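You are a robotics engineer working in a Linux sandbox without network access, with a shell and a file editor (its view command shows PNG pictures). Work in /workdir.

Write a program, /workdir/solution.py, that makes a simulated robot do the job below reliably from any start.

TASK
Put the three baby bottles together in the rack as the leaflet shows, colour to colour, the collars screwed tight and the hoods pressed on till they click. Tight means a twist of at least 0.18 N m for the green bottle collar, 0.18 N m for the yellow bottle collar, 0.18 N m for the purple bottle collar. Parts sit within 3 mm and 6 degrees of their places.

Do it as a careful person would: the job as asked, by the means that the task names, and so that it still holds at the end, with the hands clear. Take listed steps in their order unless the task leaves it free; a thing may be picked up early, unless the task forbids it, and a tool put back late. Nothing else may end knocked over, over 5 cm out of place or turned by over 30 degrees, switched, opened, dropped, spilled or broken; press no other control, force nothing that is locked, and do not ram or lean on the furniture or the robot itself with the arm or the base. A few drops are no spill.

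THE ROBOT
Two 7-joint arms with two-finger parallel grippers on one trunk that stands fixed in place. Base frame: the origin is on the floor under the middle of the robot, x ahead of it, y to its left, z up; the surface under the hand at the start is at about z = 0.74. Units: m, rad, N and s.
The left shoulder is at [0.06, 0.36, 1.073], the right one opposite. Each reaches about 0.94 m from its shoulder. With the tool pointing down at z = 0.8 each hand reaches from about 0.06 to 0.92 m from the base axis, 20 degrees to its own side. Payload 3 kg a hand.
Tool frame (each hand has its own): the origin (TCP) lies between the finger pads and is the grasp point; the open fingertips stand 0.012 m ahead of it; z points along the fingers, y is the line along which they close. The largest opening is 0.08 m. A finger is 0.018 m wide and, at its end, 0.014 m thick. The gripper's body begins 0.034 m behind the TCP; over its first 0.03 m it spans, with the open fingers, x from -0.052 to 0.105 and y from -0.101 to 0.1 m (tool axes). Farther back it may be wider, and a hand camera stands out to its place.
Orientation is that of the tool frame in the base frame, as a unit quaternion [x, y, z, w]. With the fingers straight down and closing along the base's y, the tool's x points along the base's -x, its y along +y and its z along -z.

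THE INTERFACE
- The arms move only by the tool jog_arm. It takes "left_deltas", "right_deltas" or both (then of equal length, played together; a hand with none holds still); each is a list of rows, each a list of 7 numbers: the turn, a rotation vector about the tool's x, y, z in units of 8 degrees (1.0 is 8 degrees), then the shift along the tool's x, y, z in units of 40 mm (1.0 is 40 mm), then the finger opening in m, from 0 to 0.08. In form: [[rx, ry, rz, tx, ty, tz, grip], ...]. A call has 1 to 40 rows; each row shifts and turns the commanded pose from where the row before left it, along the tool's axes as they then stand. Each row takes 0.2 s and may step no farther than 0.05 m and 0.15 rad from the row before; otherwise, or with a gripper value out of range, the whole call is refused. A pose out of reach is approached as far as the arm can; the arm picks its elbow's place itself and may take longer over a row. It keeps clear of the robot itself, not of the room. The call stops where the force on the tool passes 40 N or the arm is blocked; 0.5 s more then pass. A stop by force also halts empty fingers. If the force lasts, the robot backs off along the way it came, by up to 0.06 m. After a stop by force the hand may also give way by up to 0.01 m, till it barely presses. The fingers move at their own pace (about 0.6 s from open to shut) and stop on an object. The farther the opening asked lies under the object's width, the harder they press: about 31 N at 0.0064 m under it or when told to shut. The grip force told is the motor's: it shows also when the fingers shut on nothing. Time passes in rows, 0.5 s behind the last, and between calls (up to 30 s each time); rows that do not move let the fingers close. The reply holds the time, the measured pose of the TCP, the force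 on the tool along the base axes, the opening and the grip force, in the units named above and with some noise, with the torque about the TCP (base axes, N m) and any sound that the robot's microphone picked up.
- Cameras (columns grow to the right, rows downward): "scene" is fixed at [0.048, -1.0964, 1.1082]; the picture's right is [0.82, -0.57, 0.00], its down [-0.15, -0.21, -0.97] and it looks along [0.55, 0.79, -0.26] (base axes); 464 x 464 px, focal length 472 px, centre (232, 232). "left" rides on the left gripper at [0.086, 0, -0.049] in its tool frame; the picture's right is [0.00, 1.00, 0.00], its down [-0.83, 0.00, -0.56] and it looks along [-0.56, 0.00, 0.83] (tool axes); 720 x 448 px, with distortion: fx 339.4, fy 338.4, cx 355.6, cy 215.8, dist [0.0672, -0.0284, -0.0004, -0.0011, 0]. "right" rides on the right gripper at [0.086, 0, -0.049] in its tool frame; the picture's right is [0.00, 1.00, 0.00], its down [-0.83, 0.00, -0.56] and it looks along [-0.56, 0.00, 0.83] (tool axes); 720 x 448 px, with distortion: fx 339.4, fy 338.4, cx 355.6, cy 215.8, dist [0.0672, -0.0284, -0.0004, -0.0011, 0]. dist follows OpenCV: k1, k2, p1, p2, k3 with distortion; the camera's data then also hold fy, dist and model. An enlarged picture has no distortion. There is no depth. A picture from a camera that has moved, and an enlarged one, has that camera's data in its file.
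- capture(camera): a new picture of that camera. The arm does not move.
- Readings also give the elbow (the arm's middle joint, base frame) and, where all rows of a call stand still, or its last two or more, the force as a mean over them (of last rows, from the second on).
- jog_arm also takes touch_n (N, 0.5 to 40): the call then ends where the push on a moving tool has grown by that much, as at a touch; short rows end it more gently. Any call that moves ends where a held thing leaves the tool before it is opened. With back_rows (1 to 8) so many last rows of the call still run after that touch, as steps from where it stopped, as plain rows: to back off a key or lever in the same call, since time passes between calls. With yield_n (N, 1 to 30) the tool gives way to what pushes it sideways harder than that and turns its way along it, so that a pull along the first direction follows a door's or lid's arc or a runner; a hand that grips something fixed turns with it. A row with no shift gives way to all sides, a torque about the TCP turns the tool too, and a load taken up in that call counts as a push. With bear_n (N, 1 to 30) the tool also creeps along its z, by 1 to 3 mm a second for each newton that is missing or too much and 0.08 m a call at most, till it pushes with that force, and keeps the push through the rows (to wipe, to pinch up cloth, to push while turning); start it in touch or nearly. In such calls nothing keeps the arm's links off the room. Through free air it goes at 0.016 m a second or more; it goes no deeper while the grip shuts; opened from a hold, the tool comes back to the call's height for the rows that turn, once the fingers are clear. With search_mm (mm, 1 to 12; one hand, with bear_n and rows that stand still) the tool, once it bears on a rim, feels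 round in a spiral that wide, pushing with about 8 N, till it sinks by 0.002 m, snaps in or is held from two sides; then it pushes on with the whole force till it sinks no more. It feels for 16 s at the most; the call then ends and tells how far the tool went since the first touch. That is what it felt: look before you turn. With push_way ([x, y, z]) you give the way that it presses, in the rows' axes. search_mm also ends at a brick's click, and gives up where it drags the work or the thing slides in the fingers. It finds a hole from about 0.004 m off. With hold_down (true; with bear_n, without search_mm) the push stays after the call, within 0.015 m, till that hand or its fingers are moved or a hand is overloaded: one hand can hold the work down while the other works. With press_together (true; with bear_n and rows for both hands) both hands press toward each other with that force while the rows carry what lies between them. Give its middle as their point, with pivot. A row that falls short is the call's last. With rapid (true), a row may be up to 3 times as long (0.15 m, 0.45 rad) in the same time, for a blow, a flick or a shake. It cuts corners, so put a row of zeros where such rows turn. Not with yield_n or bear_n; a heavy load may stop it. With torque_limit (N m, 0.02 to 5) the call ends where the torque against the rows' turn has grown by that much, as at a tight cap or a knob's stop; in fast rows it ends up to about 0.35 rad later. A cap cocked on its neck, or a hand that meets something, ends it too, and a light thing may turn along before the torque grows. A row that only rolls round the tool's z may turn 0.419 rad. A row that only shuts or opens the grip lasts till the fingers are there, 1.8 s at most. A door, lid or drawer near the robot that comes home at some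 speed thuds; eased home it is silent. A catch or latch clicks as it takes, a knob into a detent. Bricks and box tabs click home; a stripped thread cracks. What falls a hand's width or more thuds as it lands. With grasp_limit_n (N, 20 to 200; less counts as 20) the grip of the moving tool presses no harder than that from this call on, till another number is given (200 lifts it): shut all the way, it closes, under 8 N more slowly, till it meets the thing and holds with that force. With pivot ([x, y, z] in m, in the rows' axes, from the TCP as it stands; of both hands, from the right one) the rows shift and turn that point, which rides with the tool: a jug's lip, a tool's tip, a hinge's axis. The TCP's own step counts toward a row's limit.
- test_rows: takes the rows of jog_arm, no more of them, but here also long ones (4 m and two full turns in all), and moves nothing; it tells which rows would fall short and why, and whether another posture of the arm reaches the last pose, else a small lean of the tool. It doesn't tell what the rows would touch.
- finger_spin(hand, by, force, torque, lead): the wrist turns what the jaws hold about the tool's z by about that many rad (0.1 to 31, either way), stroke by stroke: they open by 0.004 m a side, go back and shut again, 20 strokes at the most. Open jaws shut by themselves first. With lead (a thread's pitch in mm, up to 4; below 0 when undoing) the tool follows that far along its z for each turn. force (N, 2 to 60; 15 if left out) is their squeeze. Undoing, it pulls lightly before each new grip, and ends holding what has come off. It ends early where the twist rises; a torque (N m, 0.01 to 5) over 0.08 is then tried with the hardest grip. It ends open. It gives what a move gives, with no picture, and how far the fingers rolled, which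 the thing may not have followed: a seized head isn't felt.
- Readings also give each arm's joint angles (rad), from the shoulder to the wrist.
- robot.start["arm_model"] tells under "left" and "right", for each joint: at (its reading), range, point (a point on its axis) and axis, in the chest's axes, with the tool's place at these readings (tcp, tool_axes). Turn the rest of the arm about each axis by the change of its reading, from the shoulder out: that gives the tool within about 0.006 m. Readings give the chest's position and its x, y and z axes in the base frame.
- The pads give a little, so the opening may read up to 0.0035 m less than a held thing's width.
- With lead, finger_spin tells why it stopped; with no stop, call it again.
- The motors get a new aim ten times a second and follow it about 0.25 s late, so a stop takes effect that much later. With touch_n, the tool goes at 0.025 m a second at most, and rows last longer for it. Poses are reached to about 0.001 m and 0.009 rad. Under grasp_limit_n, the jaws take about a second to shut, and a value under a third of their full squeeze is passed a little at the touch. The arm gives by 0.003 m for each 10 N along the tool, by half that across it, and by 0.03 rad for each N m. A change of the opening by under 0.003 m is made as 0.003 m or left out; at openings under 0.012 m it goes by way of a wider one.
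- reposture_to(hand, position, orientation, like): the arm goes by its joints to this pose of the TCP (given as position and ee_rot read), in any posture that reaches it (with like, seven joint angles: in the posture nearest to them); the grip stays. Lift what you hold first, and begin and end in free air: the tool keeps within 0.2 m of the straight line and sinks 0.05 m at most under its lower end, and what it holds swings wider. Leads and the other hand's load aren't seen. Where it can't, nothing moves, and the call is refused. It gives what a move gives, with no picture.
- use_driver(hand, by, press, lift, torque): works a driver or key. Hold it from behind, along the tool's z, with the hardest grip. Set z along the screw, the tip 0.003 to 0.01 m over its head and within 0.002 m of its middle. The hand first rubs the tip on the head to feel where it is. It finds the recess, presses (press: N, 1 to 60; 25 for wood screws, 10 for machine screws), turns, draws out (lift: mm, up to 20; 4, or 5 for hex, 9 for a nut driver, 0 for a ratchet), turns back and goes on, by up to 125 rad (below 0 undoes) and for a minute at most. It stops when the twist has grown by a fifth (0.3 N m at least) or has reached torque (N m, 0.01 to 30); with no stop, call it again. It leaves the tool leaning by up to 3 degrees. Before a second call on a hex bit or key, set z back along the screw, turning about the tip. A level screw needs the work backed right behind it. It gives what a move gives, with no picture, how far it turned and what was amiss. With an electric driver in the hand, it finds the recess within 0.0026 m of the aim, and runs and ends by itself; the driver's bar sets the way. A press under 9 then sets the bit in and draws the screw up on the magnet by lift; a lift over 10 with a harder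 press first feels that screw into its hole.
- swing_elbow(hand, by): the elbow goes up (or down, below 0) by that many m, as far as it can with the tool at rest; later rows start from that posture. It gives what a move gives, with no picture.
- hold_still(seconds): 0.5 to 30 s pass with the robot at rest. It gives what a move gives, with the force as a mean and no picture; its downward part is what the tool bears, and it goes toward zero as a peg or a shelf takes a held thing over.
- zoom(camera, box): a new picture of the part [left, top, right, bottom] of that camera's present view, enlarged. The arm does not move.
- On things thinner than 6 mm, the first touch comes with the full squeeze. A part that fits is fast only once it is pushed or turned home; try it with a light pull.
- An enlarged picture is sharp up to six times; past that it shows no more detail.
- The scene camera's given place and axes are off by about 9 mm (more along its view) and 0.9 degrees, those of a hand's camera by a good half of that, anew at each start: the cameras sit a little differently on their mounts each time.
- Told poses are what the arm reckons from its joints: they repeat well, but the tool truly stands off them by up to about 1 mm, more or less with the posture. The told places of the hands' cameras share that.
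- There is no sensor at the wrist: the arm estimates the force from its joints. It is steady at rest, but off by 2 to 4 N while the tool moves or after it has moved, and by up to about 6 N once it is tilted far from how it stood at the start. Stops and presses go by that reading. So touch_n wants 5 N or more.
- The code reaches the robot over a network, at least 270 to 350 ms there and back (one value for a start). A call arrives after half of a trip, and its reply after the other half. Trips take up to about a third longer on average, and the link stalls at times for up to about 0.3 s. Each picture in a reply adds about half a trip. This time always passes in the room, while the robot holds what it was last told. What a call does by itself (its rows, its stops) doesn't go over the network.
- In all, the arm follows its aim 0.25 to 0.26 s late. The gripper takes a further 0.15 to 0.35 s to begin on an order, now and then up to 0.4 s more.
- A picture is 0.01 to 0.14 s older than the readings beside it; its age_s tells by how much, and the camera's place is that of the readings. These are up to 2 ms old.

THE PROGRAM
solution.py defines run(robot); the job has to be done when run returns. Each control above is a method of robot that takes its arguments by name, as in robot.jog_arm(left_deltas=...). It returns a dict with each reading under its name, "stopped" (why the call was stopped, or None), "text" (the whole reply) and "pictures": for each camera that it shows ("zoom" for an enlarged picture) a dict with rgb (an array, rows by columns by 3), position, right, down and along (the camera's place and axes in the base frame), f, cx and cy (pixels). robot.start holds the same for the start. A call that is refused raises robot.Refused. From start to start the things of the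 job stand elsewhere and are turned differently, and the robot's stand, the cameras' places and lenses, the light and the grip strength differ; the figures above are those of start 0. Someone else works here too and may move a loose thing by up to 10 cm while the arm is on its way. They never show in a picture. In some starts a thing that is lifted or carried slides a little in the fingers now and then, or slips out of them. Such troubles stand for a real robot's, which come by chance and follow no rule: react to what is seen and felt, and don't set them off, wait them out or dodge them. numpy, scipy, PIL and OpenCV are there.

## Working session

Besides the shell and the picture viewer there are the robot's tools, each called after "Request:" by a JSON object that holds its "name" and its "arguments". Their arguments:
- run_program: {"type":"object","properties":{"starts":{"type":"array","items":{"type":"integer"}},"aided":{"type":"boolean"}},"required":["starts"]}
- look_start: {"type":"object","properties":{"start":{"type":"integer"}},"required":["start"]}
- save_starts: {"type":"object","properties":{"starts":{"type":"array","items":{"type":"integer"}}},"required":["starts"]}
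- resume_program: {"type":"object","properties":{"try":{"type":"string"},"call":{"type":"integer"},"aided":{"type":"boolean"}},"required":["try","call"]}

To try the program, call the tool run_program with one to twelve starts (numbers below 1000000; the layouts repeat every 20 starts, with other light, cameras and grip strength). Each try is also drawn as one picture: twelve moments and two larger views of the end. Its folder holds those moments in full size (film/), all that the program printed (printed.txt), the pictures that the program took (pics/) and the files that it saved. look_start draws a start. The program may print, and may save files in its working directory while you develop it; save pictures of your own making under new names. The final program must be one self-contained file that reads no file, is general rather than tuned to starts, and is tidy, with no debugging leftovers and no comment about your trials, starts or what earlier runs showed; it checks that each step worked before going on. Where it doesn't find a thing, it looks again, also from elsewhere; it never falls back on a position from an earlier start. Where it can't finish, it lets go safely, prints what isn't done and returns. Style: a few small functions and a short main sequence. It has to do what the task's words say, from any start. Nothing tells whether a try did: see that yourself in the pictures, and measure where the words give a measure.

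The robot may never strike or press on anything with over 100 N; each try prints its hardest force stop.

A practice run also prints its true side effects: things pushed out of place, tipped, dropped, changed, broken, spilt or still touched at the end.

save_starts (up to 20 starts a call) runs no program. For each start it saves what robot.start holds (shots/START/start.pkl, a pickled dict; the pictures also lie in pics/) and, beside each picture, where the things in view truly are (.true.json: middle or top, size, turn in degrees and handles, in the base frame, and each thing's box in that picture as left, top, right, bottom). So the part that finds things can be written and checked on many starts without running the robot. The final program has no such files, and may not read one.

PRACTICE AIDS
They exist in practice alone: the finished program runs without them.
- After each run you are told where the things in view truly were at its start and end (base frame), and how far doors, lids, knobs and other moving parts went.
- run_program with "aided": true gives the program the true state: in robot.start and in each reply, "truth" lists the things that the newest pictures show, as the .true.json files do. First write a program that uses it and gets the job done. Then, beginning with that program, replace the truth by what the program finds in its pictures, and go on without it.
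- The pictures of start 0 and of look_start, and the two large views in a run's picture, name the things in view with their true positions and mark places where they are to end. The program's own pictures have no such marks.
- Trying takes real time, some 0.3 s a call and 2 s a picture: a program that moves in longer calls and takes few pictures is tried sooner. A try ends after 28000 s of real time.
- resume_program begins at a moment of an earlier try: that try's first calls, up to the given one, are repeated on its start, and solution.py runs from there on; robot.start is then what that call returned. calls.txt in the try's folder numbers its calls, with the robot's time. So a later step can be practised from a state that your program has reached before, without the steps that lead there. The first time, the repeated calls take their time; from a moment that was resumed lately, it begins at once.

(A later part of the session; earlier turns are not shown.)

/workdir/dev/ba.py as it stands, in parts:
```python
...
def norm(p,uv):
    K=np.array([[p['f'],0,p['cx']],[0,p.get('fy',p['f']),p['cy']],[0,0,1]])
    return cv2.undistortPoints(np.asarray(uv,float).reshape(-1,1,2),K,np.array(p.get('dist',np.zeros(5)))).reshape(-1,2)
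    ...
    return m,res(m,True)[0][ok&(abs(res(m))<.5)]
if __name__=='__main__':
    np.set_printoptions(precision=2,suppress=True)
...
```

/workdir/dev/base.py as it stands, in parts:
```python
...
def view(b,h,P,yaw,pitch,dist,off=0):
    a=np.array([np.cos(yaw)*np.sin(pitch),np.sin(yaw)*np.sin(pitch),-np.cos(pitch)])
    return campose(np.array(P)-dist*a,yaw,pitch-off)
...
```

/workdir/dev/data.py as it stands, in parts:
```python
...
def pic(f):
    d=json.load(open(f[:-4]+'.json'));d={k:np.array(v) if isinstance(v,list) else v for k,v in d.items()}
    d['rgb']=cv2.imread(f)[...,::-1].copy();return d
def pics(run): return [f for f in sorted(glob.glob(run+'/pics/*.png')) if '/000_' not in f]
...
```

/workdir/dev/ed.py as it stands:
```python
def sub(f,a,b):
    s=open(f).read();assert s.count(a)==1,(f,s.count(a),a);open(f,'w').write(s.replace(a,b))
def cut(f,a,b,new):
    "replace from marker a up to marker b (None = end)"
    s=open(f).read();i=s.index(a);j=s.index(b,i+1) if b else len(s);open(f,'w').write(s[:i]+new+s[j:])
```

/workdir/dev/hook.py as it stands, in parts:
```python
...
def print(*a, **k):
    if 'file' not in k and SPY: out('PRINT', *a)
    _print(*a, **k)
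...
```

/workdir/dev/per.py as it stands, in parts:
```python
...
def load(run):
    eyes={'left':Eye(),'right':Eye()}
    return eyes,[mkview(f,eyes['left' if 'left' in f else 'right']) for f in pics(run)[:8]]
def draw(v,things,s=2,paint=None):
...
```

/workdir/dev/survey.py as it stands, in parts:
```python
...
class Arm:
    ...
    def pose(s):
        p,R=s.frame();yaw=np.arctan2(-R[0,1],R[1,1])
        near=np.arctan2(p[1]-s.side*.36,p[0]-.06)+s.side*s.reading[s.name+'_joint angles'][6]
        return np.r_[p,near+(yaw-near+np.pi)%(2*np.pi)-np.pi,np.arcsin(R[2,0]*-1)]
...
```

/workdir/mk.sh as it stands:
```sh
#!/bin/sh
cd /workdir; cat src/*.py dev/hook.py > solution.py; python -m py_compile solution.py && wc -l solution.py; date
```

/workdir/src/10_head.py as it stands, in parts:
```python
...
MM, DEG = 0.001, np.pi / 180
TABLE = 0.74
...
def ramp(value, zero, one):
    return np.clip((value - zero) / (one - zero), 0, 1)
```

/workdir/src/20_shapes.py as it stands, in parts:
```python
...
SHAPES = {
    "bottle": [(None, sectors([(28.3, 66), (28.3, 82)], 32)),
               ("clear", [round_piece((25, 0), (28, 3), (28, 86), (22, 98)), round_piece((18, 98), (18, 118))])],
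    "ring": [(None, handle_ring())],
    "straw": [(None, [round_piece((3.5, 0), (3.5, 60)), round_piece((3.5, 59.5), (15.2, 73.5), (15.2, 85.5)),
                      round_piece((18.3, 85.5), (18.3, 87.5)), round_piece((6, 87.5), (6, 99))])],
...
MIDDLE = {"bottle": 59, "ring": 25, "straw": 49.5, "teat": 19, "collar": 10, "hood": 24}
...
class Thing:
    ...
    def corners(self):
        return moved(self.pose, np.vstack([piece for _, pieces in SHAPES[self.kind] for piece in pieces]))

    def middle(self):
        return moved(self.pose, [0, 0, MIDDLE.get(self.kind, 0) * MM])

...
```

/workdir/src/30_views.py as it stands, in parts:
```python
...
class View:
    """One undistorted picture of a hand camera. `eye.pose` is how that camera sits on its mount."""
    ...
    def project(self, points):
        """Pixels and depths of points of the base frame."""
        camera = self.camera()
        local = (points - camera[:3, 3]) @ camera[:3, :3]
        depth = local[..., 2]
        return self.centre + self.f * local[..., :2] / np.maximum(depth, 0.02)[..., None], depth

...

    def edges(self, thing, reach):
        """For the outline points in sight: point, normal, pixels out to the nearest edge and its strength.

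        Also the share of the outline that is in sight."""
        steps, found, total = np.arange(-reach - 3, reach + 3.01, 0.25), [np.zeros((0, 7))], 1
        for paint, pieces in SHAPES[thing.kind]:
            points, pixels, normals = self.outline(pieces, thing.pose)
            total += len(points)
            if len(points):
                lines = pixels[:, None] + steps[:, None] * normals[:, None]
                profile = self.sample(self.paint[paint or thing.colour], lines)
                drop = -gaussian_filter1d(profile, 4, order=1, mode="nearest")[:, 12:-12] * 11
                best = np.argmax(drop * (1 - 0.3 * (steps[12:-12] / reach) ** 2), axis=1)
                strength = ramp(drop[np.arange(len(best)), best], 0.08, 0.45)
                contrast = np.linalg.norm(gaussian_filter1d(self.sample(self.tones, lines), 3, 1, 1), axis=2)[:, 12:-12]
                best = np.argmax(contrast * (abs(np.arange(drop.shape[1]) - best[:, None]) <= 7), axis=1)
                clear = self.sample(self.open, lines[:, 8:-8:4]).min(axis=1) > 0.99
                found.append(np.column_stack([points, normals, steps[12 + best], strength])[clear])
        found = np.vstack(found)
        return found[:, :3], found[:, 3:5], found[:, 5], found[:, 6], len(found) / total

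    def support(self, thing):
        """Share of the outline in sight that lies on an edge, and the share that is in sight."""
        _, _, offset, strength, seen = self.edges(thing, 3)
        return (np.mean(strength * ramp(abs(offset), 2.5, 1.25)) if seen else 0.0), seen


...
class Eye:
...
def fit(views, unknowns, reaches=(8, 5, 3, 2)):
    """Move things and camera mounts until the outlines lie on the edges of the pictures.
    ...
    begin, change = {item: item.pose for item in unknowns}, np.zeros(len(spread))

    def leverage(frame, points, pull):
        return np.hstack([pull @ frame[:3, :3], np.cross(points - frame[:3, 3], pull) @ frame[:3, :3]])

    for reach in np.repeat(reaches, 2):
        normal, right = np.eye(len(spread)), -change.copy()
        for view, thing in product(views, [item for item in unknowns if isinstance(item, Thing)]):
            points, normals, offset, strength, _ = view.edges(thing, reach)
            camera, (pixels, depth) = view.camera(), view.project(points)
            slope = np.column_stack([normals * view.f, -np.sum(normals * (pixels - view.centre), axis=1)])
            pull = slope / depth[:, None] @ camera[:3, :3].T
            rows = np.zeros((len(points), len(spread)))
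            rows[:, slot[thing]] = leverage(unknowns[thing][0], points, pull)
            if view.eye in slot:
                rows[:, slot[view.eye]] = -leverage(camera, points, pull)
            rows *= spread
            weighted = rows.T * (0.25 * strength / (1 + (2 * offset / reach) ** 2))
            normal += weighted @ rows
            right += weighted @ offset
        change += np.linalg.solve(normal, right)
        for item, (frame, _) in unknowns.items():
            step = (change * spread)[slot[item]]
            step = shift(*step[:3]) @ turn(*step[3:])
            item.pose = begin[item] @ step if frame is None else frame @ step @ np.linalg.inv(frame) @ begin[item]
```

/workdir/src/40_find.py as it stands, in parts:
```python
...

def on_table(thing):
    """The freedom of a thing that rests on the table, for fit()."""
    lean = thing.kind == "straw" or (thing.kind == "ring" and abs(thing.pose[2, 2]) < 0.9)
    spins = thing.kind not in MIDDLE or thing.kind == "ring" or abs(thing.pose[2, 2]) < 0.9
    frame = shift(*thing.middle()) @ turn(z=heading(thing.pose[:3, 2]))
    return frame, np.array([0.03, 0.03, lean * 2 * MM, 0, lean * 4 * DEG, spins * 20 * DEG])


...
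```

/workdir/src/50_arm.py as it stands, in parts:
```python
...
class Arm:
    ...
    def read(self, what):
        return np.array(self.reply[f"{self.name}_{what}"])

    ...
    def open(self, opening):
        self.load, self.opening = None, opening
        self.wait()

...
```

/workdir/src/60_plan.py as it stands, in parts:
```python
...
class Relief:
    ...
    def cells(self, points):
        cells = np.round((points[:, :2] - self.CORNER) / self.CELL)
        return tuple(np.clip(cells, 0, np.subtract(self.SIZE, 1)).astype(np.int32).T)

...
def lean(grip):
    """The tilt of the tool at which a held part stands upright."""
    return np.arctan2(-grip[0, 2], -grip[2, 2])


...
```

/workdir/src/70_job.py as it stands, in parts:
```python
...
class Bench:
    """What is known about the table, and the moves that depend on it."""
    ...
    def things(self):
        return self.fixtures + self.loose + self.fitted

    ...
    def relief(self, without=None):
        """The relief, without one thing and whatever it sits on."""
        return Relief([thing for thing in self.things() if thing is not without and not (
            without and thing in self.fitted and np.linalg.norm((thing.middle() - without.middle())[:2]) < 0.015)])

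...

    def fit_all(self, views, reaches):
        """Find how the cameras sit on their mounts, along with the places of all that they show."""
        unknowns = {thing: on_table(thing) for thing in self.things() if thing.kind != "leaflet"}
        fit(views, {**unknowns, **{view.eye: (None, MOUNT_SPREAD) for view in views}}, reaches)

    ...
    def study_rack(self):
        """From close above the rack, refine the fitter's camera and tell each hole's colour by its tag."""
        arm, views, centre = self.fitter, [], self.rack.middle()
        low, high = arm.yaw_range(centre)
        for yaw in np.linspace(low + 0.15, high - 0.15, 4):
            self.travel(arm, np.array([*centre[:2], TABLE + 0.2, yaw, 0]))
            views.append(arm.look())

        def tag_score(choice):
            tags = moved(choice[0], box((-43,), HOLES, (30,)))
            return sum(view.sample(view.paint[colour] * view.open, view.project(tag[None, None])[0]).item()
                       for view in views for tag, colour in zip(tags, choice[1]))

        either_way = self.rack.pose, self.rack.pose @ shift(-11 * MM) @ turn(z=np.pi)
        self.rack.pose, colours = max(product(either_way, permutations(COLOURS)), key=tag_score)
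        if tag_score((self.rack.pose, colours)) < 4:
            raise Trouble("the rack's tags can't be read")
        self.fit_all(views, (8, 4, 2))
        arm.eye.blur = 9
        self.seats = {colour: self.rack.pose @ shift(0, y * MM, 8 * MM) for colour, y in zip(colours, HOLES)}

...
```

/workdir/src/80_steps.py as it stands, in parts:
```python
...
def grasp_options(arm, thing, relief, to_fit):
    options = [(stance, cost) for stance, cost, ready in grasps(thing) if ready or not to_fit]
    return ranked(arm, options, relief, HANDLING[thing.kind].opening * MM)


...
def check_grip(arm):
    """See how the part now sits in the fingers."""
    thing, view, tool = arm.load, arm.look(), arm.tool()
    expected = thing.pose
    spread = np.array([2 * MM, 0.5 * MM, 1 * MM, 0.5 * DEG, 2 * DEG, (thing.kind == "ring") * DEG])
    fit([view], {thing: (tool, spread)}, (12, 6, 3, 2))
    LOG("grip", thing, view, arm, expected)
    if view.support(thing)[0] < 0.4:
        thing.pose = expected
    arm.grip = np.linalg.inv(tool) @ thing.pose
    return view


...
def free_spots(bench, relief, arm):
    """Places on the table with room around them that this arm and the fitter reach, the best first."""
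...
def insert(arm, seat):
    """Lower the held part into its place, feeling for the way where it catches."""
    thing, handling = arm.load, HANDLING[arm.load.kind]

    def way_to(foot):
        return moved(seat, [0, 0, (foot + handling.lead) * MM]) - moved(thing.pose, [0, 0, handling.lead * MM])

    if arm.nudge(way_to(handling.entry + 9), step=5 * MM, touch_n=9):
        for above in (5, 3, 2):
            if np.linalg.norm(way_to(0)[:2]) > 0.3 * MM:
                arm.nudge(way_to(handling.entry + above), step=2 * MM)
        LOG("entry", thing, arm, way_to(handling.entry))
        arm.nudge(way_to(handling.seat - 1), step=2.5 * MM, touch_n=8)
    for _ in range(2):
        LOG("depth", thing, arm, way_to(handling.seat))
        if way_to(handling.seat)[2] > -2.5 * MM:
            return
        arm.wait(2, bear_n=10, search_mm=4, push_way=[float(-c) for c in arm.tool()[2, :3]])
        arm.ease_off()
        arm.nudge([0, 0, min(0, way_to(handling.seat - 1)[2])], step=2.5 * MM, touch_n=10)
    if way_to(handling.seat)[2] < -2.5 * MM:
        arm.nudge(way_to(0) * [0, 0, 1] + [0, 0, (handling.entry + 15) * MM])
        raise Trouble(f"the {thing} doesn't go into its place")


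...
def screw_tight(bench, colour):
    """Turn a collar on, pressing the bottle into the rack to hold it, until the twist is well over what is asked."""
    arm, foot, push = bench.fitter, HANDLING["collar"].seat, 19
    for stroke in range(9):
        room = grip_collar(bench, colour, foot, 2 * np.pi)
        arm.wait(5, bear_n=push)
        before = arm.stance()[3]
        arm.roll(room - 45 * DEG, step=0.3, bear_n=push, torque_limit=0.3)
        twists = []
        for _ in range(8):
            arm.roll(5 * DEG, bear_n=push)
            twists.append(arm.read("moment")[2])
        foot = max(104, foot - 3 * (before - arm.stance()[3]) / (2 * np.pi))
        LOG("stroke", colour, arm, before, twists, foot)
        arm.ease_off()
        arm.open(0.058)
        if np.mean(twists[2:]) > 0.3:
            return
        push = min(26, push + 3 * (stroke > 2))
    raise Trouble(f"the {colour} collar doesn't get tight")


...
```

View /workdir/runs/023_start40/film.png

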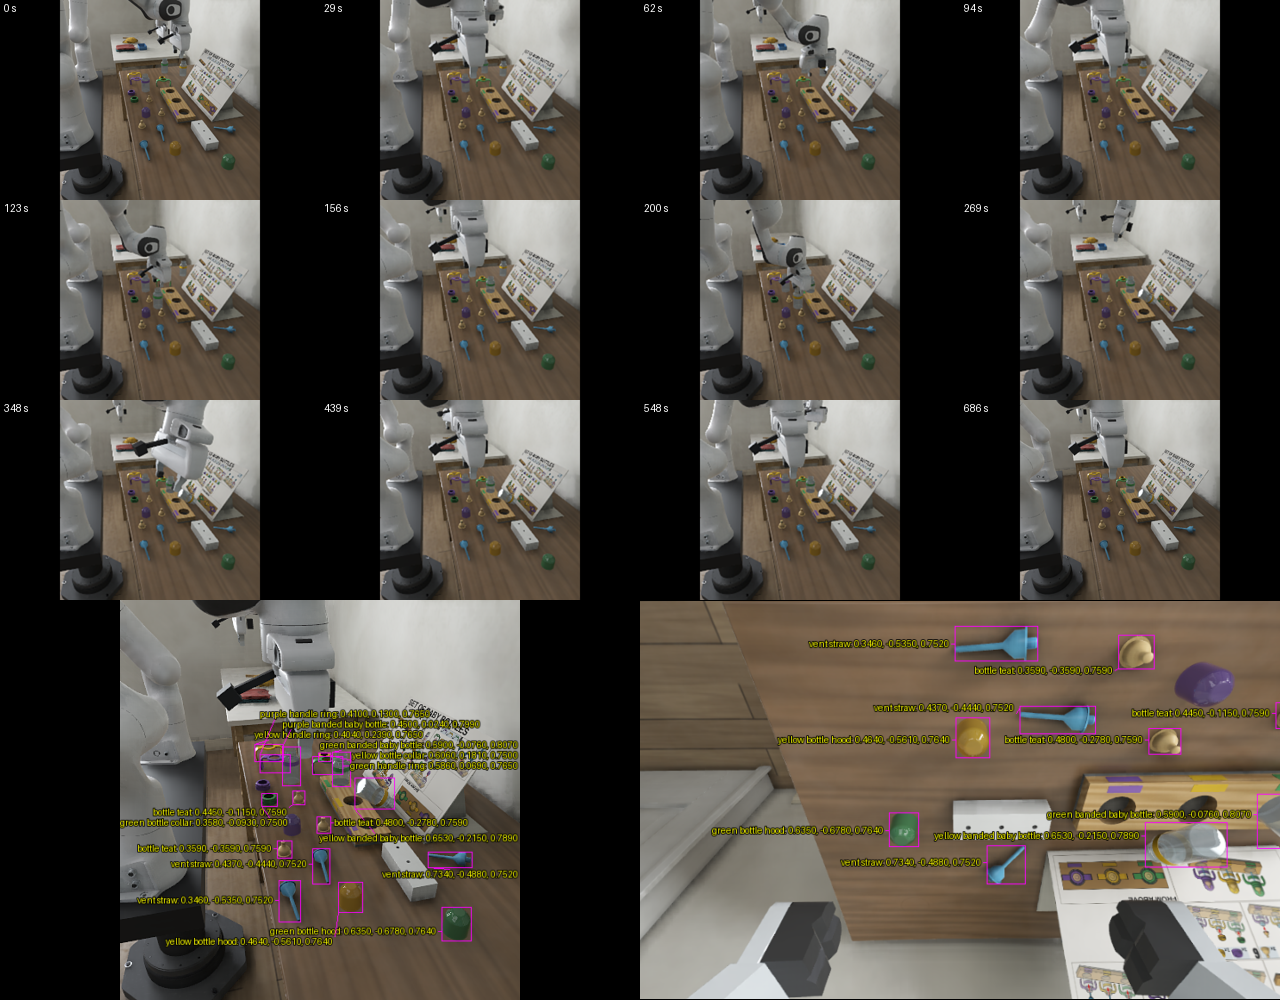

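```bash
cd /workdir && cat dev/per.py dev/data.py; cat tools/m2.py
```

```text
import sys,time;sys.path[:0]=['/workdir/dev']
from data import *
exec(''.join(open(f).read() for f in sorted(glob.glob('/workdir/src/[1-4]*.py'))))
np.set_printoptions(precision=4,suppress=True,linewidth=150)
CAM=np.eye(4);CAM[:3,3]=.086,0,-.049;s_,c_=.5621,.8271;CAM[:3,:3]=np.array([[0,1,0],[-c_,0,-s_],[-s_,0,c_]]).T
def mkview(f,eye,opening=.08):
    p=pic(f);T=np.eye(4);T[:3,3]=p['position'];T[:3,:3]=np.column_stack([p['right'],p['down'],p['along']])
    v=View(p,eye,T@np.linalg.inv(CAM),opening);v.file=f;v.pic=p;return v
def load(run):
    eyes={'left':Eye(),'right':Eye()}
    return eyes,[mkview(f,eyes['left' if 'left' in f else 'right']) for f in pics(run)[:8]]
def draw(v,things,s=2,paint=None):
    p=v.pic;K=np.array([[v.f,0,v.centre[0]],[0,v.f,v.centre[1]],[0,0,1]]);K2=K.copy();K2[1,1]=p['fy']
    im=cv2.undistort(p['rgb'],K2,p['dist'].astype(float),None,K)[...,::-1] if paint is None else cv2.cvtColor((v.paint[paint]*255).astype('u1'),cv2.COLOR_GRAY2BGR)
    im=(im*(.6+.4*v.open[...,None])).astype('u1');im=cv2.resize(im,None,fx=s,fy=s,interpolation=cv2.INTER_CUBIC)
    for t in things:
        P,n,o,st,_=v.edges(t,3)
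        for q,a,b in zip(v.project(P)[0],o,st):
            c=(0,255,0) if b>.5 and abs(a)<1.5 else (0,0,255)
            u,w=((q+.5)*s-.5).round().astype(int);im[max(w,0):w+2,max(u,0):u+2]=c
    return im
def mstr(e): return f"{(e.pose[:3,3]*1000).round(1)} {np.degrees(Rotation.from_matrix(e.pose[:3,:3]).as_rotvec()).round(2)}"
def compare(s,parts):
    T=truth(s);E=[];msg=[]
    for t in T:
        kind=[k for k in ('collar','hood','teat','straw','ring','bottle') if k in t['name']][0]
        c=[p for p in parts if p.kind==kind and (p.colour in t['name'] or kind in('teat','straw'))]
        if not c: msg.append('MISSING '+t['name']);continue
        e=min((p.middle()-t['centre'] for p in c),key=np.linalg.norm)*1000;E.append(e)
        if np.linalg.norm(e)>3: msg.append(f"{t['name']} {e.round(1)}")
    return f"n={len(parts)} rms {np.sqrt(np.mean(np.square(E),0)).round(1)} {msg}"
def survey(run):
    eyes,V=load(run);known=[]
    for k in FIXTURES: known.append(find_fixture(k,V,known)[0])
    U={e:(None,MOUNT_SPREAD) for e in eyes.values()}
    parts=[]
    for sure,rest in ((.75,False),(.75,False),(.75,True),(.55,True)):
        fit(V,{**U,**{t:on_table(t) for t in known[::2]+parts}},(8,5,3))
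        w=list(PARTS)
        for p in parts: w.remove((p.kind,p.colour))
        if not w: break
        parts+=find_parts(w,V,known+parts,sure,rest)
    fit(V,{**U,**{t:on_table(t) for t in known[::2]+parts}},(3,2))
    return eyes,V,known,parts
def bias(V,things):
    B={}
    for t in things:
        for gi,g in enumerate(SHAPES[t.kind]):
            SHAPES['tmp']=[g];q=Thing('tmp',t.colour,t.pose)
            for v in V:
                P,n,o,s,_=v.edges(q,3);B.setdefault((t.kind if t.kind in('rack','stand','leaflet','bottle') else '')+(g[0] or t.colour),[]).append(np.c_[o,s])
    out=''
    for k,x in sorted(B.items()):
        x=np.vstack(x);g=x[x[:,1]>.5,0];out+=f"{k} {np.median(g):.2f}±{np.median(abs(g-np.median(g)))*1.5:.1f}({len(g)/len(x):.1f}) " if len(g) else ''
    return out
import pickle
def pk(f,eye,w=.08):
    p=pickle.load(open(f,'rb'));T=np.eye(4);T[:3,3]=p['position'];T[:3,:3]=np.column_stack([p['right'],p['down'],p['along']])
    p.setdefault('fy',p['f']);p['dist']=np.array(p.get('dist',np.zeros(5)),float)
    v=View(p,eye,T@np.linalg.inv(CAM),w);v.pic=p;v.tool=T@np.linalg.inv(CAM);return v
import json,glob,cv2,numpy as np,os,re
def pic(f):
    d=json.load(open(f[:-4]+'.json'));d={k:np.array(v) if isinstance(v,list) else v for k,v in d.items()}
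    d['rgb']=cv2.imread(f)[...,::-1].copy();return d
def pics(run): return [f for f in sorted(glob.glob(run+'/pics/*.png')) if '/000_' not in f]
def truth(s):
    T={}
    for f in glob.glob(f'/workdir/shots/{s%20}/**/*.true.json',recursive=True):
        for t in json.load(open(f))['things']: T[(t['name'],tuple(t['centre']))]=t
    return list(T.values())
import sys,cv2,numpy as np
# m2 out cols cell [-r] files : fit each into cell x cell
a=sys.argv[1:];out=a[0];cols=int(a[1]);cw,ch=(int(x) for x in (a[2].split('x')*2)[:2]);fs=a[3:]
rot=False
if fs[0]=='-r': rot=True;fs=fs[1:]
rows=(len(fs)+cols-1)//cols;M=np.zeros((rows*ch,cols*cw,3),np.uint8)
for k,f in enumerate(fs):
    i=cv2.imread(f)
    if i is None: continue
    if rot:i=np.ascontiguousarray(i[::-1,::-1])
    s=min(cw/i.shape[1],ch/i.shape[0]);i=cv2.resize(i,None,fx=s,fy=s,interpolation=cv2.INTER_AREA)[:ch,:cw].copy()
    cv2.putText(i,f.split('/')[-1][:-4],(3,14),0,.5,(0,255,255),1)
    r,c=divmod(k,cols);M[r*ch:r*ch+i.shape[0],c*cw:c*cw+i.shape[1]]=i
cv2.imwrite(out,M)
```

```bash
cd /workdir && cat > dev/vw.py <<'EOF'
import sys,time,pickle;sys.path[:0]=['/workdir/dev']
exec(open('/workdir/dev/per.py').read())
def LOG(*a): pass
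exec(''.join(open(f).read() for f in sorted(glob.glob('/workdir/src/[5-9]*.py'))))
_M={}
def metas(run):
    if run not in _M: _M[run]=pickle.load(open(f'/workdir/runs/{run}/views.pkl','rb'))
    return _M[run]
def getview(run,n,eye=None):
    M=metas(run);m=M[n];fs=pics('/workdir/runs/'+run);ns=sorted(M)
    f=fs[len(fs)-len(ns)+ns.index(n)]
    p=pic(f);v=View(p,eye or Eye(m['eye'],m['blur']),m['tool'],m['width']);v.pic=p;v.meta=m;v.file=f;v.tool=m['tool'];v.n=n;v.run=run
    return v
def true_of(v,t):
    c=[x for x in v.meta['truth'] if t.kind in x['name'] and (t.kind!='bottle' or 'baby' in x['name']) and (t.colour in x['name'] or t.kind in('teat','straw'))]
    return min(c,key=lambda x:np.linalg.norm(t.middle()-x['centre'])) if c else None
def tagged(v): return [Thing(k,c,p) for _,k,c,p in v.meta['tags']]
def allthings(v): return [Thing(*t) for t in v.meta['things']]
def crop(v,things,s=3,pad=30,**k):
    im=draw(v,things,s,**k);q=np.vstack([v.project(t.corners())[0] for t in things]);a=np.maximum(q.min(0)-pad,0);b=np.minimum(q.max(0)+pad,v.shape[::-1])
    a,b=(a*s).astype(int),(b*s).astype(int);return im[a[1]:b[1],a[0]:b[0]]
def sheet(ims,cols,cw,ch,out='/tmp/v.png',labels=None):
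    rows=(len(ims)+cols-1)//cols;M=np.zeros((rows*ch,cols*cw,3),np.uint8)
    for k,i in enumerate(ims):
        if not i.size: continue
        s=min(cw/i.shape[1],ch/i.shape[0]);i=cv2.resize(i,None,fx=s,fy=s,interpolation=cv2.INTER_AREA)[:ch,:cw].copy()
        if labels: cv2.putText(i,str(labels[k]),(3,14),0,.5,(0,255,255),1)
        r,c=divmod(k,cols);M[r*ch:r*ch+i.shape[0],c*cw:c*cw+i.shape[1]]=i
    cv2.imwrite(out,M)
if __name__=='__main__' and len(sys.argv)>2:
    run=sys.argv[1];full='-f' in sys.argv;ns=[int(a) for a in sys.argv[2:] if a[0]!='-'];ims=[]
    for n in ns:
        v=getview(run,n);T=tagged(v)
        ims.append(draw(v,(allthings(v) if '-a' in sys.argv else T),2) if full or not T else crop(v,T))
    if full: sheet(ims,1 if len(ns)==1 else 2,*((1440,896) if len(ns)==1 else (720,448)),labels=ns)
    else: sheet(ims,min(3,len(ns)),480,480,labels=ns)
EOF
cat > /tmp/a.py <<'EOF'
exec(open('/workdir/dev/vw.py').read())
ims=[]
for run,n in (('023_start40',99),('023_start42',63)):
    v=getview(run,n);t=tagged(v)[0];b=Thing(*v.meta['load'])
    print(v.file,true_of(v,t))
    ims+=[crop(v,[t]),crop(v,[b]),crop(v,[b],paint='clear')]
sheet(ims,3,480,560)
EOF
python /tmp/a.py
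```

```text
/workdir/runs/023_start40/pics/123_right.png {'name': 'yellow banded baby bottle', 'centre': [0.59, -0.2, 0.851], 'size': [0.056, 0.056, 0.118], 'yaw': 105.0, 'tilt': 0, 'foot_top_z': [0.792, 0.91]}
/workdir/runs/023_start42/pics/080_right.png {'name': 'green banded baby bottle', 'centre': [0.69, 0.024, 0.852], 'size': [0.056, 0.056, 0.118], 'yaw': 60.0, 'tilt': 0, 'foot_top_z': [0.793, 0.911]}
```

View /tmp/v.png

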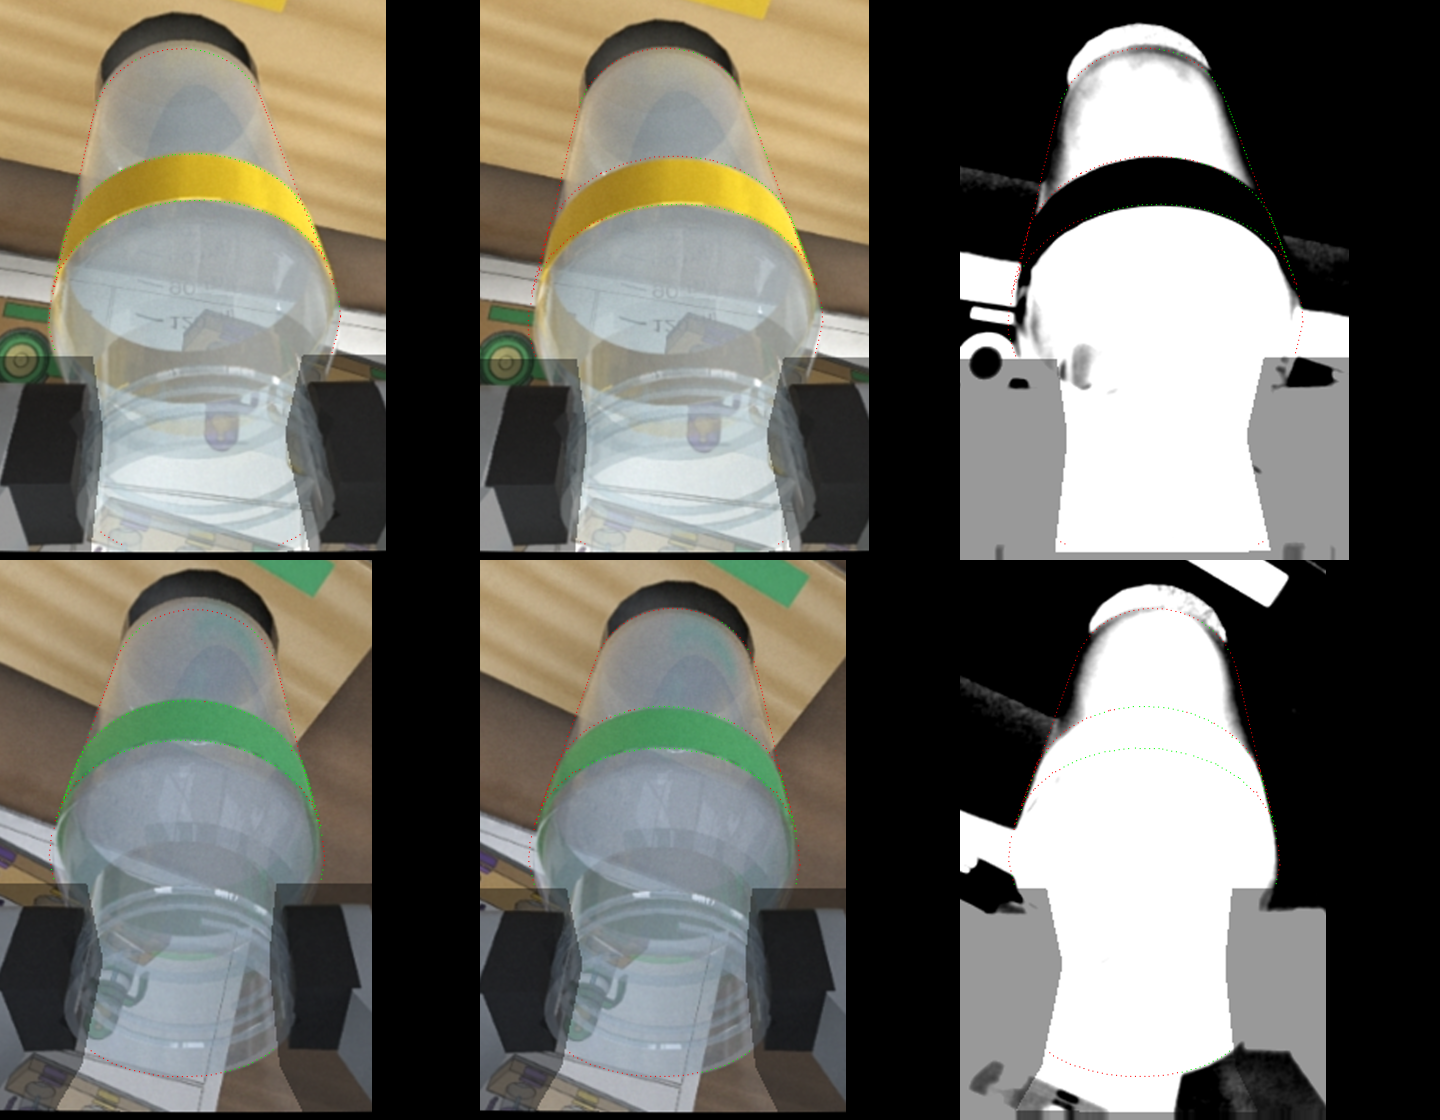

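```bash
cd /workdir && cat >> dev/vw.py <<'EOF'
class Fake:
    def __init__(s,start): s.start=pickle.load(open(f'/workdir/shots/{start%20}/start.pkl','rb'))
    def test_rows(s,**k): return {'text':''}
def getbench(run,n=None):
    M=metas(run);m=M[n or max(M)];b=Bench(Fake(int(run.split('start')[1].split('_')[0])))
    T=[Thing(*t) for t in m['things']];b.fixtures=[t for t in T if t.kind not in MIDDLE];b.rack=b.fixtures[0];b.seats=m['seats']
    for t in T:
        if t.kind in MIDDLE: (b.fitted if any(np.linalg.norm((t.middle()-s[:3,3])[:2])<.01 for s in b.seats.values()) else b.loose).append(t)
    b.fitter=b.arms[1];b.safe_area=cv2.convexHull(np.float32([t.middle()[:2] for t in b.things()]))
    return b
def plan_map(b,marks=(),out='/tmp/v.png'):
    r=b.relief();im=cv2.applyColorMap((np.clip((r.top-TABLE)/.13,0,1)*215+40*(r.top>0)).astype('u1'),cv2.COLORMAP_JET);im[r.top==0]=0
    for m in marks: cv2.circle(im,tuple(int(c[0]) for c in r.cells(np.array([m])))[::-1],3,(255,255,255),1)
    cv2.imwrite(out,cv2.resize(im[80:460,120:760][::-1,::-1],None,fx=2,fy=2,interpolation=cv2.INTER_NEAREST))
EOF
cat > /tmp/a.py <<'EOF'
exec(open('/workdir/dev/vw.py').read())
b=getbench('023_start43');t=[t for t in b.loose if str(t)=='green bottle'][0]
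rel=b.relief(without=t)
for a in b.arms: print(a.name,[(round(c,2),s) for c,s in grasp_options(a,t,rel,False)[:3]])
sp=free_spots(b,rel,b.arms[0]);print(sp[:24:3])
plan_map(b,sp[:24:3])
EOF
python /tmp/a.py
```

```text
left [(np.float64(0.34), array([ 0.5954,  0.1211,  0.852 , -0.5236,  0.    ])), (np.float64(0.34), array([ 0.5954,  0.1211,  0.852 , -0.2618,  0.    ])), (np.float64(0.37), array([ 0.5954,  0.1211,  0.852 , -0.7854,  0.    ]))]
right [(np.float64(0.33), array([0.5954, 0.1211, 0.852 , 0.7854, 0.    ])), (np.float64(0.35), array([0.5954, 0.1211, 0.852 , 0.5236, 0.    ])), (np.float64(0.37), array([0.5954, 0.1211, 0.852 , 1.0472, 0.    ]))]
[[ 0.56  0.14]
 [ 0.6   0.12]
 [ 0.6   0.08]
 [ 0.56  0.12]
 [ 0.58  0.1 ]
 [ 0.54  0.12]
 [ 0.38 -0.1 ]
 [ 0.62  0.06]]
```

View /tmp/v.png

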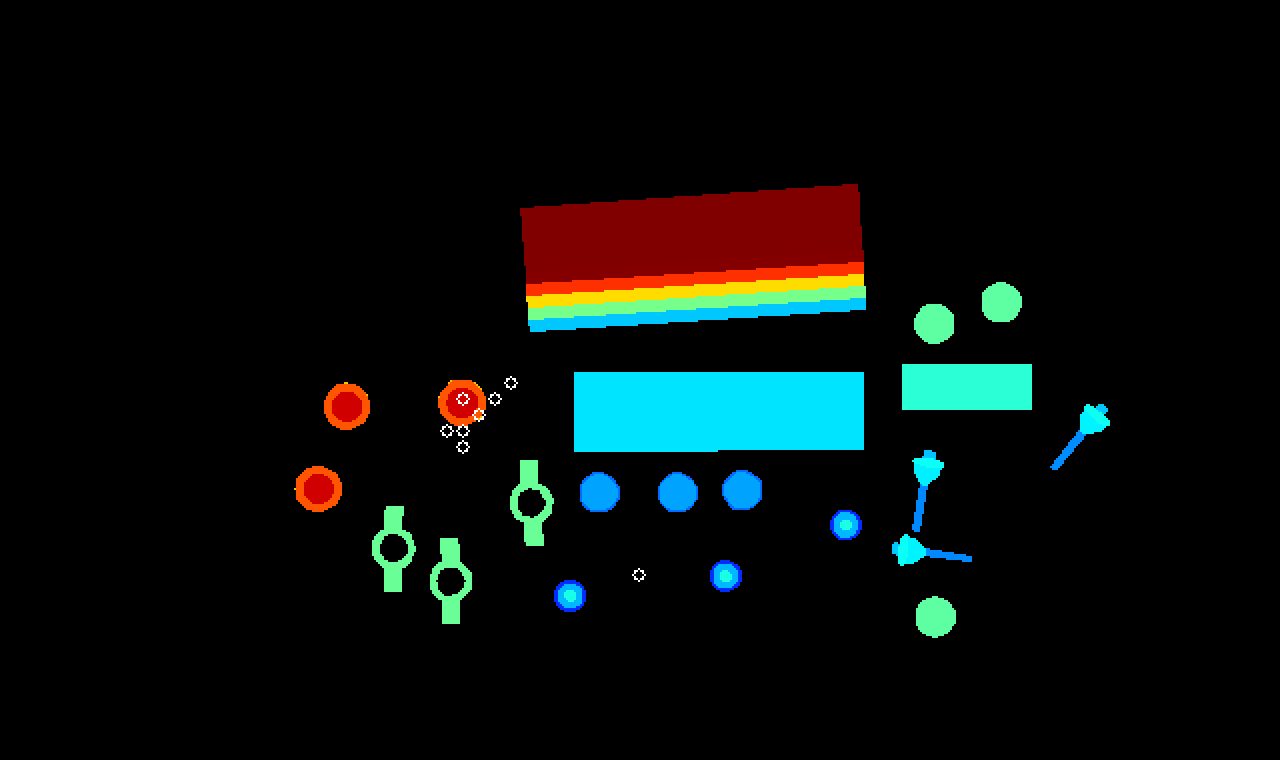

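```bash
cd /workdir && cat > /tmp/a.py <<'EOF'
exec(open('/workdir/dev/vw.py').read())
run='023_start43';b=getbench(run);ns=sorted(metas(run))[-4:];eye=Eye(metas(run)[ns[0]]['eye'],17)
V=[getview(run,n,eye) for n in ns]
P={t:t.middle() for t in b.things()}
b.fit_all(V,(8,4,2))
for t in b.things(): print(t,P[t]*1000,((t.middle()-P[t])*1000).round(1),[round(v.support(t)[1],2) for v in V], t.pose[2,2])
t=[t for t in b.loose if str(t)=='green bottle'][0]
rel=b.relief(without=t)
for a in b.arms: print(a.name,[(round(c,2),s) for c,s in grasp_options(a,t,rel,True)[:3]])
print(b.arms[1].shoulder,b.arms[1].roll_range)
EOF
python /tmp/a.py; cat runs/023_start43/calls.txt | tail -5 | cut -c1-200
```

```text
None rack [ 589.7657 -200.6243  740.    ] [1.1 0.4 0. ] [0.56, 0.89, 0.57, 0.8] 0.9999999999999999
None leaflet [ 699.0152 -173.8355  740.    ] [0. 0. 0.] [0.16, 0.09, 0.12, 0.01] 0.9999999999999999
None stand [ 614.3173 -510.8271  740.    ] [ 1.4 -2.3  0. ] [0.99, 0.01, 0.0, 0.55] 0.9999999999999998
beige teat [ 378.5828 -208.5246  759.    ] [0.5 0.1 0. ] [0.66, 0.0, 0.98, 0.98] 1.0
beige teat [353.8874 -14.0554 759.    ] [-0.3  1.1  0. ] [0.0, 0.0, 0.33, 0.98] 1.0
beige teat [ 442.674  -358.4393  759.    ] [ 0.8 -0.3  0. ] [0.98, 0.0, 0.0, 0.98] 1.0
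green ring [469.9552  34.4807 765.    ] [ 0.6  0.6 -0. ] [0.0, 0.01, 0.99, 0.0] 0.9999999999999998
green collar [ 485.8527 -229.2175  750.    ] [1.3 0.3 0. ] [0.99, 0.0, 0.99, 0.98] 1.0
purple ring [372.1176 135.1714 765.    ] [ 0.8  0.2 -0. ] [0.0, 0.0, 0.68, 0.0] 1.0000000000000002
purple collar [ 482.8556 -148.4711  750.    ] [1.2 0.5 0. ] [0.41, 0.1, 0.99, 0.99] 1.0
purple bottle [487.4339 300.7004 799.    ] [-0.5  4.5  0. ] [0.0, 0.0, 0.1, 0.0] 1.0
yellow ring [413.4801 206.4124 765.    ] [-0.9  3.2  0. ] [0.0, 0.0, 0.14, 0.0] 0.9999999999999999
yellow collar [482.7502 -50.2904 750.    ] [1.  0.4 0. ] [0.0, 0.42, 0.98, 0.99] 1.0
yellow bottle [590.6678 265.0737 799.    ] [   4.6 -127.2    0. ] [0.0, 0.06, 0.61, 0.0] 1.0
blue straw [ 484.7224 -455.1635  750.6167] [ 0.8 -1.9  0. ] [0.87, 0.0, 0.0, 0.63] 0.19320101474424026
blue straw [ 406.5144 -466.554   750.7658] [ 0.6 -0.4  0.3] [0.42, 0.0, 0.0, 0.45] 0.18891404938015266
green hood [ 720.6089 -553.1383  764.    ] [ 2.  -0.3  0. ] [0.98, 0.0, 0.0, 0.0] 1.0
green bottle [595.427  121.0842 799.    ] [0.4 3.2 0. ] [0.0, 0.11, 0.69, 0.0] 1.0
yellow hood [ 693.8125 -469.5323  764.    ] [1.7 0.2 0. ] [0.98, 0.1, 0.0, 0.17] 1.0
blue straw [ 551.4253 -649.7824  751.002 ] [ 1.8 -2.6  0.6] [0.68, 0.0, 0.0, 0.25] 0.17031188741076358
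purple hood [ 327.5611 -470.5267  764.    ] [ 0.4 -1.4  0. ] [0.81, 0.0, 0.0, 0.98] 1.0
left []
right []
[ 0.0599 -0.36    1.073 ] [-3.64774, 2.07694]
27 69.2 s jog_arm
28 69.6 s capture
29 73.4 s jog_arm
30 73.8 s capture
31 81.5 s jog_arm
```

```bash
cd /workdir && cat > /tmp/e.py <<'EOF'
exec(open('/workdir/dev/ed.py').read())
sub('src/30_views.py','''    def edges(self, thing, reach):
''','''    def edges(self, thing, reach, faint=True):
''')
sub('src/30_views.py','''        Also the share of the outline that is in sight."""''','''        Also the share of the outline that is in sight. `faint` takes in the outline of clear plastic."""''')
sub('src/30_views.py','''        for paint, pieces in SHAPES[thing.kind]:
            points, pixels, normals = self.outline''','''        for paint, pieces in (group for group in SHAPES[thing.kind] if faint or group[0] != "clear"):
            points, pixels, normals = self.outline''')
sub('src/30_views.py','''            points, normals, offset, strength, _ = view.edges(thing, reach)
''','''            points, normals, offset, strength, seen = view.edges(thing, reach, faint=False)
''')
sub('src/30_views.py','''rows.T * (0.25 * strength /''','''rows.T * (0.25 * ramp(seen, 0.15, 0.3) * strength /''')
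sub('src/40_find.py','''def on_table(thing):
    """The freedom of a thing that rests on the table, for fit()."""''','''def on_table(thing, doubt=0.01):
    """The freedom of a thing that rests on the table, for fit()."""''')
sub('src/40_find.py','np.array([0.03, 0.03, lean','np.array([doubt, doubt, lean')
sub('src/70_job.py','{thing: on_table(thing) for thing in self.things() if','{thing: on_table(thing, 3 * MM if self.rack else 0.02) for thing in self.things() if') if 0 else None
sub('src/70_job.py','''    def fit_all(self, views, reaches):''','''    def fit_all(self, views, reaches, doubt=0.01):''')
sub('src/70_job.py','{thing: on_table(thing) for thing in self.things() if','{thing: on_table(thing, doubt) for thing in self.things() if')
sub('src/70_job.py','self.fit_all(views, (8, 4, 2))','self.fit_all(views, (8, 4, 2), doubt=2 * MM)')
EOF
python /tmp/e.py; ./mk.sh; python /tmp/a.py | tail -16; cat > /tmp/b.py <<'EOF'
exec(open('/workdir/dev/vw.py').read())
for run in ('023_start40','023_start42'):
  for n,m in metas(run).items():
    if m['load']:
        v=getview(run,n);t=Thing(*m['load']);e=t.pose
        fit([v],{t:(v.tool,np.array([2*MM,.5*MM,MM,.5*DEG,2*DEG,0]))},(12,6,3,2))
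        T=np.linalg.inv(v.tool);print(run,n,m['hand'],((T@t.pose)[:3,3]-(T@e)[:3,3])*1000,np.degrees(lean(T@t.pose)-lean(T@e)).round(1),(t.middle()-true_of(v,t)['centre'])*1000)
EOF
python /tmp/b.py
```

```text
1231 solution.py
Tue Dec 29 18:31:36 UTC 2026
purple ring [372.1176 135.1714 765.    ] [1.3 0.3 0. ] [0.0, 0.0, 0.68, 0.0] 0.9999999999999999
purple collar [ 482.8556 -148.4711  750.    ] [1.3 0.7 0. ] [0.4, 0.1, 0.99, 0.99] 1.0
purple bottle [487.4339 300.7004 799.    ] [0. 0. 0.] [0.0, 0.0, 0.12, 0.0] 1.0
yellow ring [413.4801 206.4124 765.    ] [ 0.4  0.1 -0. ] [0.0, 0.0, 0.15, 0.0] 1.0
yellow collar [482.7502 -50.2904 750.    ] [1.2 0.5 0. ] [0.0, 0.42, 0.98, 0.99] 1.0
yellow bottle [590.6678 265.0737 799.    ] [0. 0. 0.] [0.0, 0.0, 0.26, 0.0] 1.0
blue straw [ 484.7224 -455.1635  750.6167] [ 0.6 -1.7  0.1] [0.87, 0.0, 0.0, 0.64] 0.192403482264069
blue straw [ 406.5144 -466.554   750.7658] [ 0.7 -0.3  0.4] [0.37, 0.0, 0.0, 0.47] 0.1842730979693343
green hood [ 720.6089 -553.1383  764.    ] [ 1.4 -0.1  0. ] [0.98, 0.0, 0.0, 0.0] 1.0
green bottle [595.427  121.0842 799.    ] [0.8 1.8 0. ] [0.0, 0.11, 0.69, 0.0] 1.0
yellow hood [ 693.8125 -469.5323  764.    ] [1.4 0.3 0. ] [0.98, 0.09, 0.0, 0.17] 1.0
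blue straw [ 551.4253 -649.7824  751.002 ] [ 1.3 -2.1  0.7] [0.68, 0.0, 0.0, 0.25] 0.1699672180387161
purple hood [ 327.5611 -470.5267  764.    ] [ 0.2 -1.   0. ] [0.81, 0.0, 0.0, 0.98] 1.0
left [(np.float64(0.34), array([ 0.5962,  0.1228,  0.852 , -0.5236,  0.    ])), (np.float64(0.34), array([ 0.5962,  0.1228,  0.852 , -0.2618,  0.    ])), (np.float64(0.38), array([ 0.5962,  0.1228,  0.852 , -0.7854,  0.    ]))]
right [(np.float64(0.33), array([0.5962, 0.1228, 0.852 , 0.7854, 0.    ])), (np.float64(0.35), array([0.5962, 0.1228, 0.852 , 0.5236, 0.    ])), (np.float64(0.37), array([0.5962, 0.1228, 0.852 , 1.0472, 0.    ]))]
[ 0.0599 -0.36    1.073 ] [-3.64774, 2.07694]
023_start40 42 left [-3.5239  0.1568  1.4254] -1.8 [ 0.2501 -1.1326 -1.8534]
023_start40 59 right [-3.0084  1.1265  1.5194] -1.2 [ 2.1764  1.5171 -0.8385]
023_start40 82 left [-5.2044  0.1352  1.8637] -2.5 [ 0.4314 -0.7007 -2.3922]
023_start40 99 right [-2.9797  0.6093  0.7445] -1.3 [ 1.9721  1.0069 -1.0142]
023_start42 46 left [-4.0269 -0.8339  2.0327] -1.8 [ 2.7546 -2.2195 -2.1714]
023_start42 63 right [-3.1251 -0.0357  1.2802] -1.3 [ 2.3019  1.5245 -1.4891]
```

```bash
cd /workdir && cat > /tmp/e.py <<'EOF'
exec(open('/workdir/dev/ed.py').read())
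sub('src/80_steps.py','''    if view.support(thing)[0] < 0.4:
        thing.pose = expected
''','''    if view.support(thing)[0] < 0.4 or (thing.kind != "straw" and np.linalg.norm((thing.pose - expected)[:3, 3]) < 6 * MM):
        thing.pose = expected
''')
sub('src/90_main.py','for _ in range(8):','for _ in range(2):')
EOF
python /tmp/e.py; ./mk.sh
```

```text
1231 solution.py
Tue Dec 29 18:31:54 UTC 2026
```

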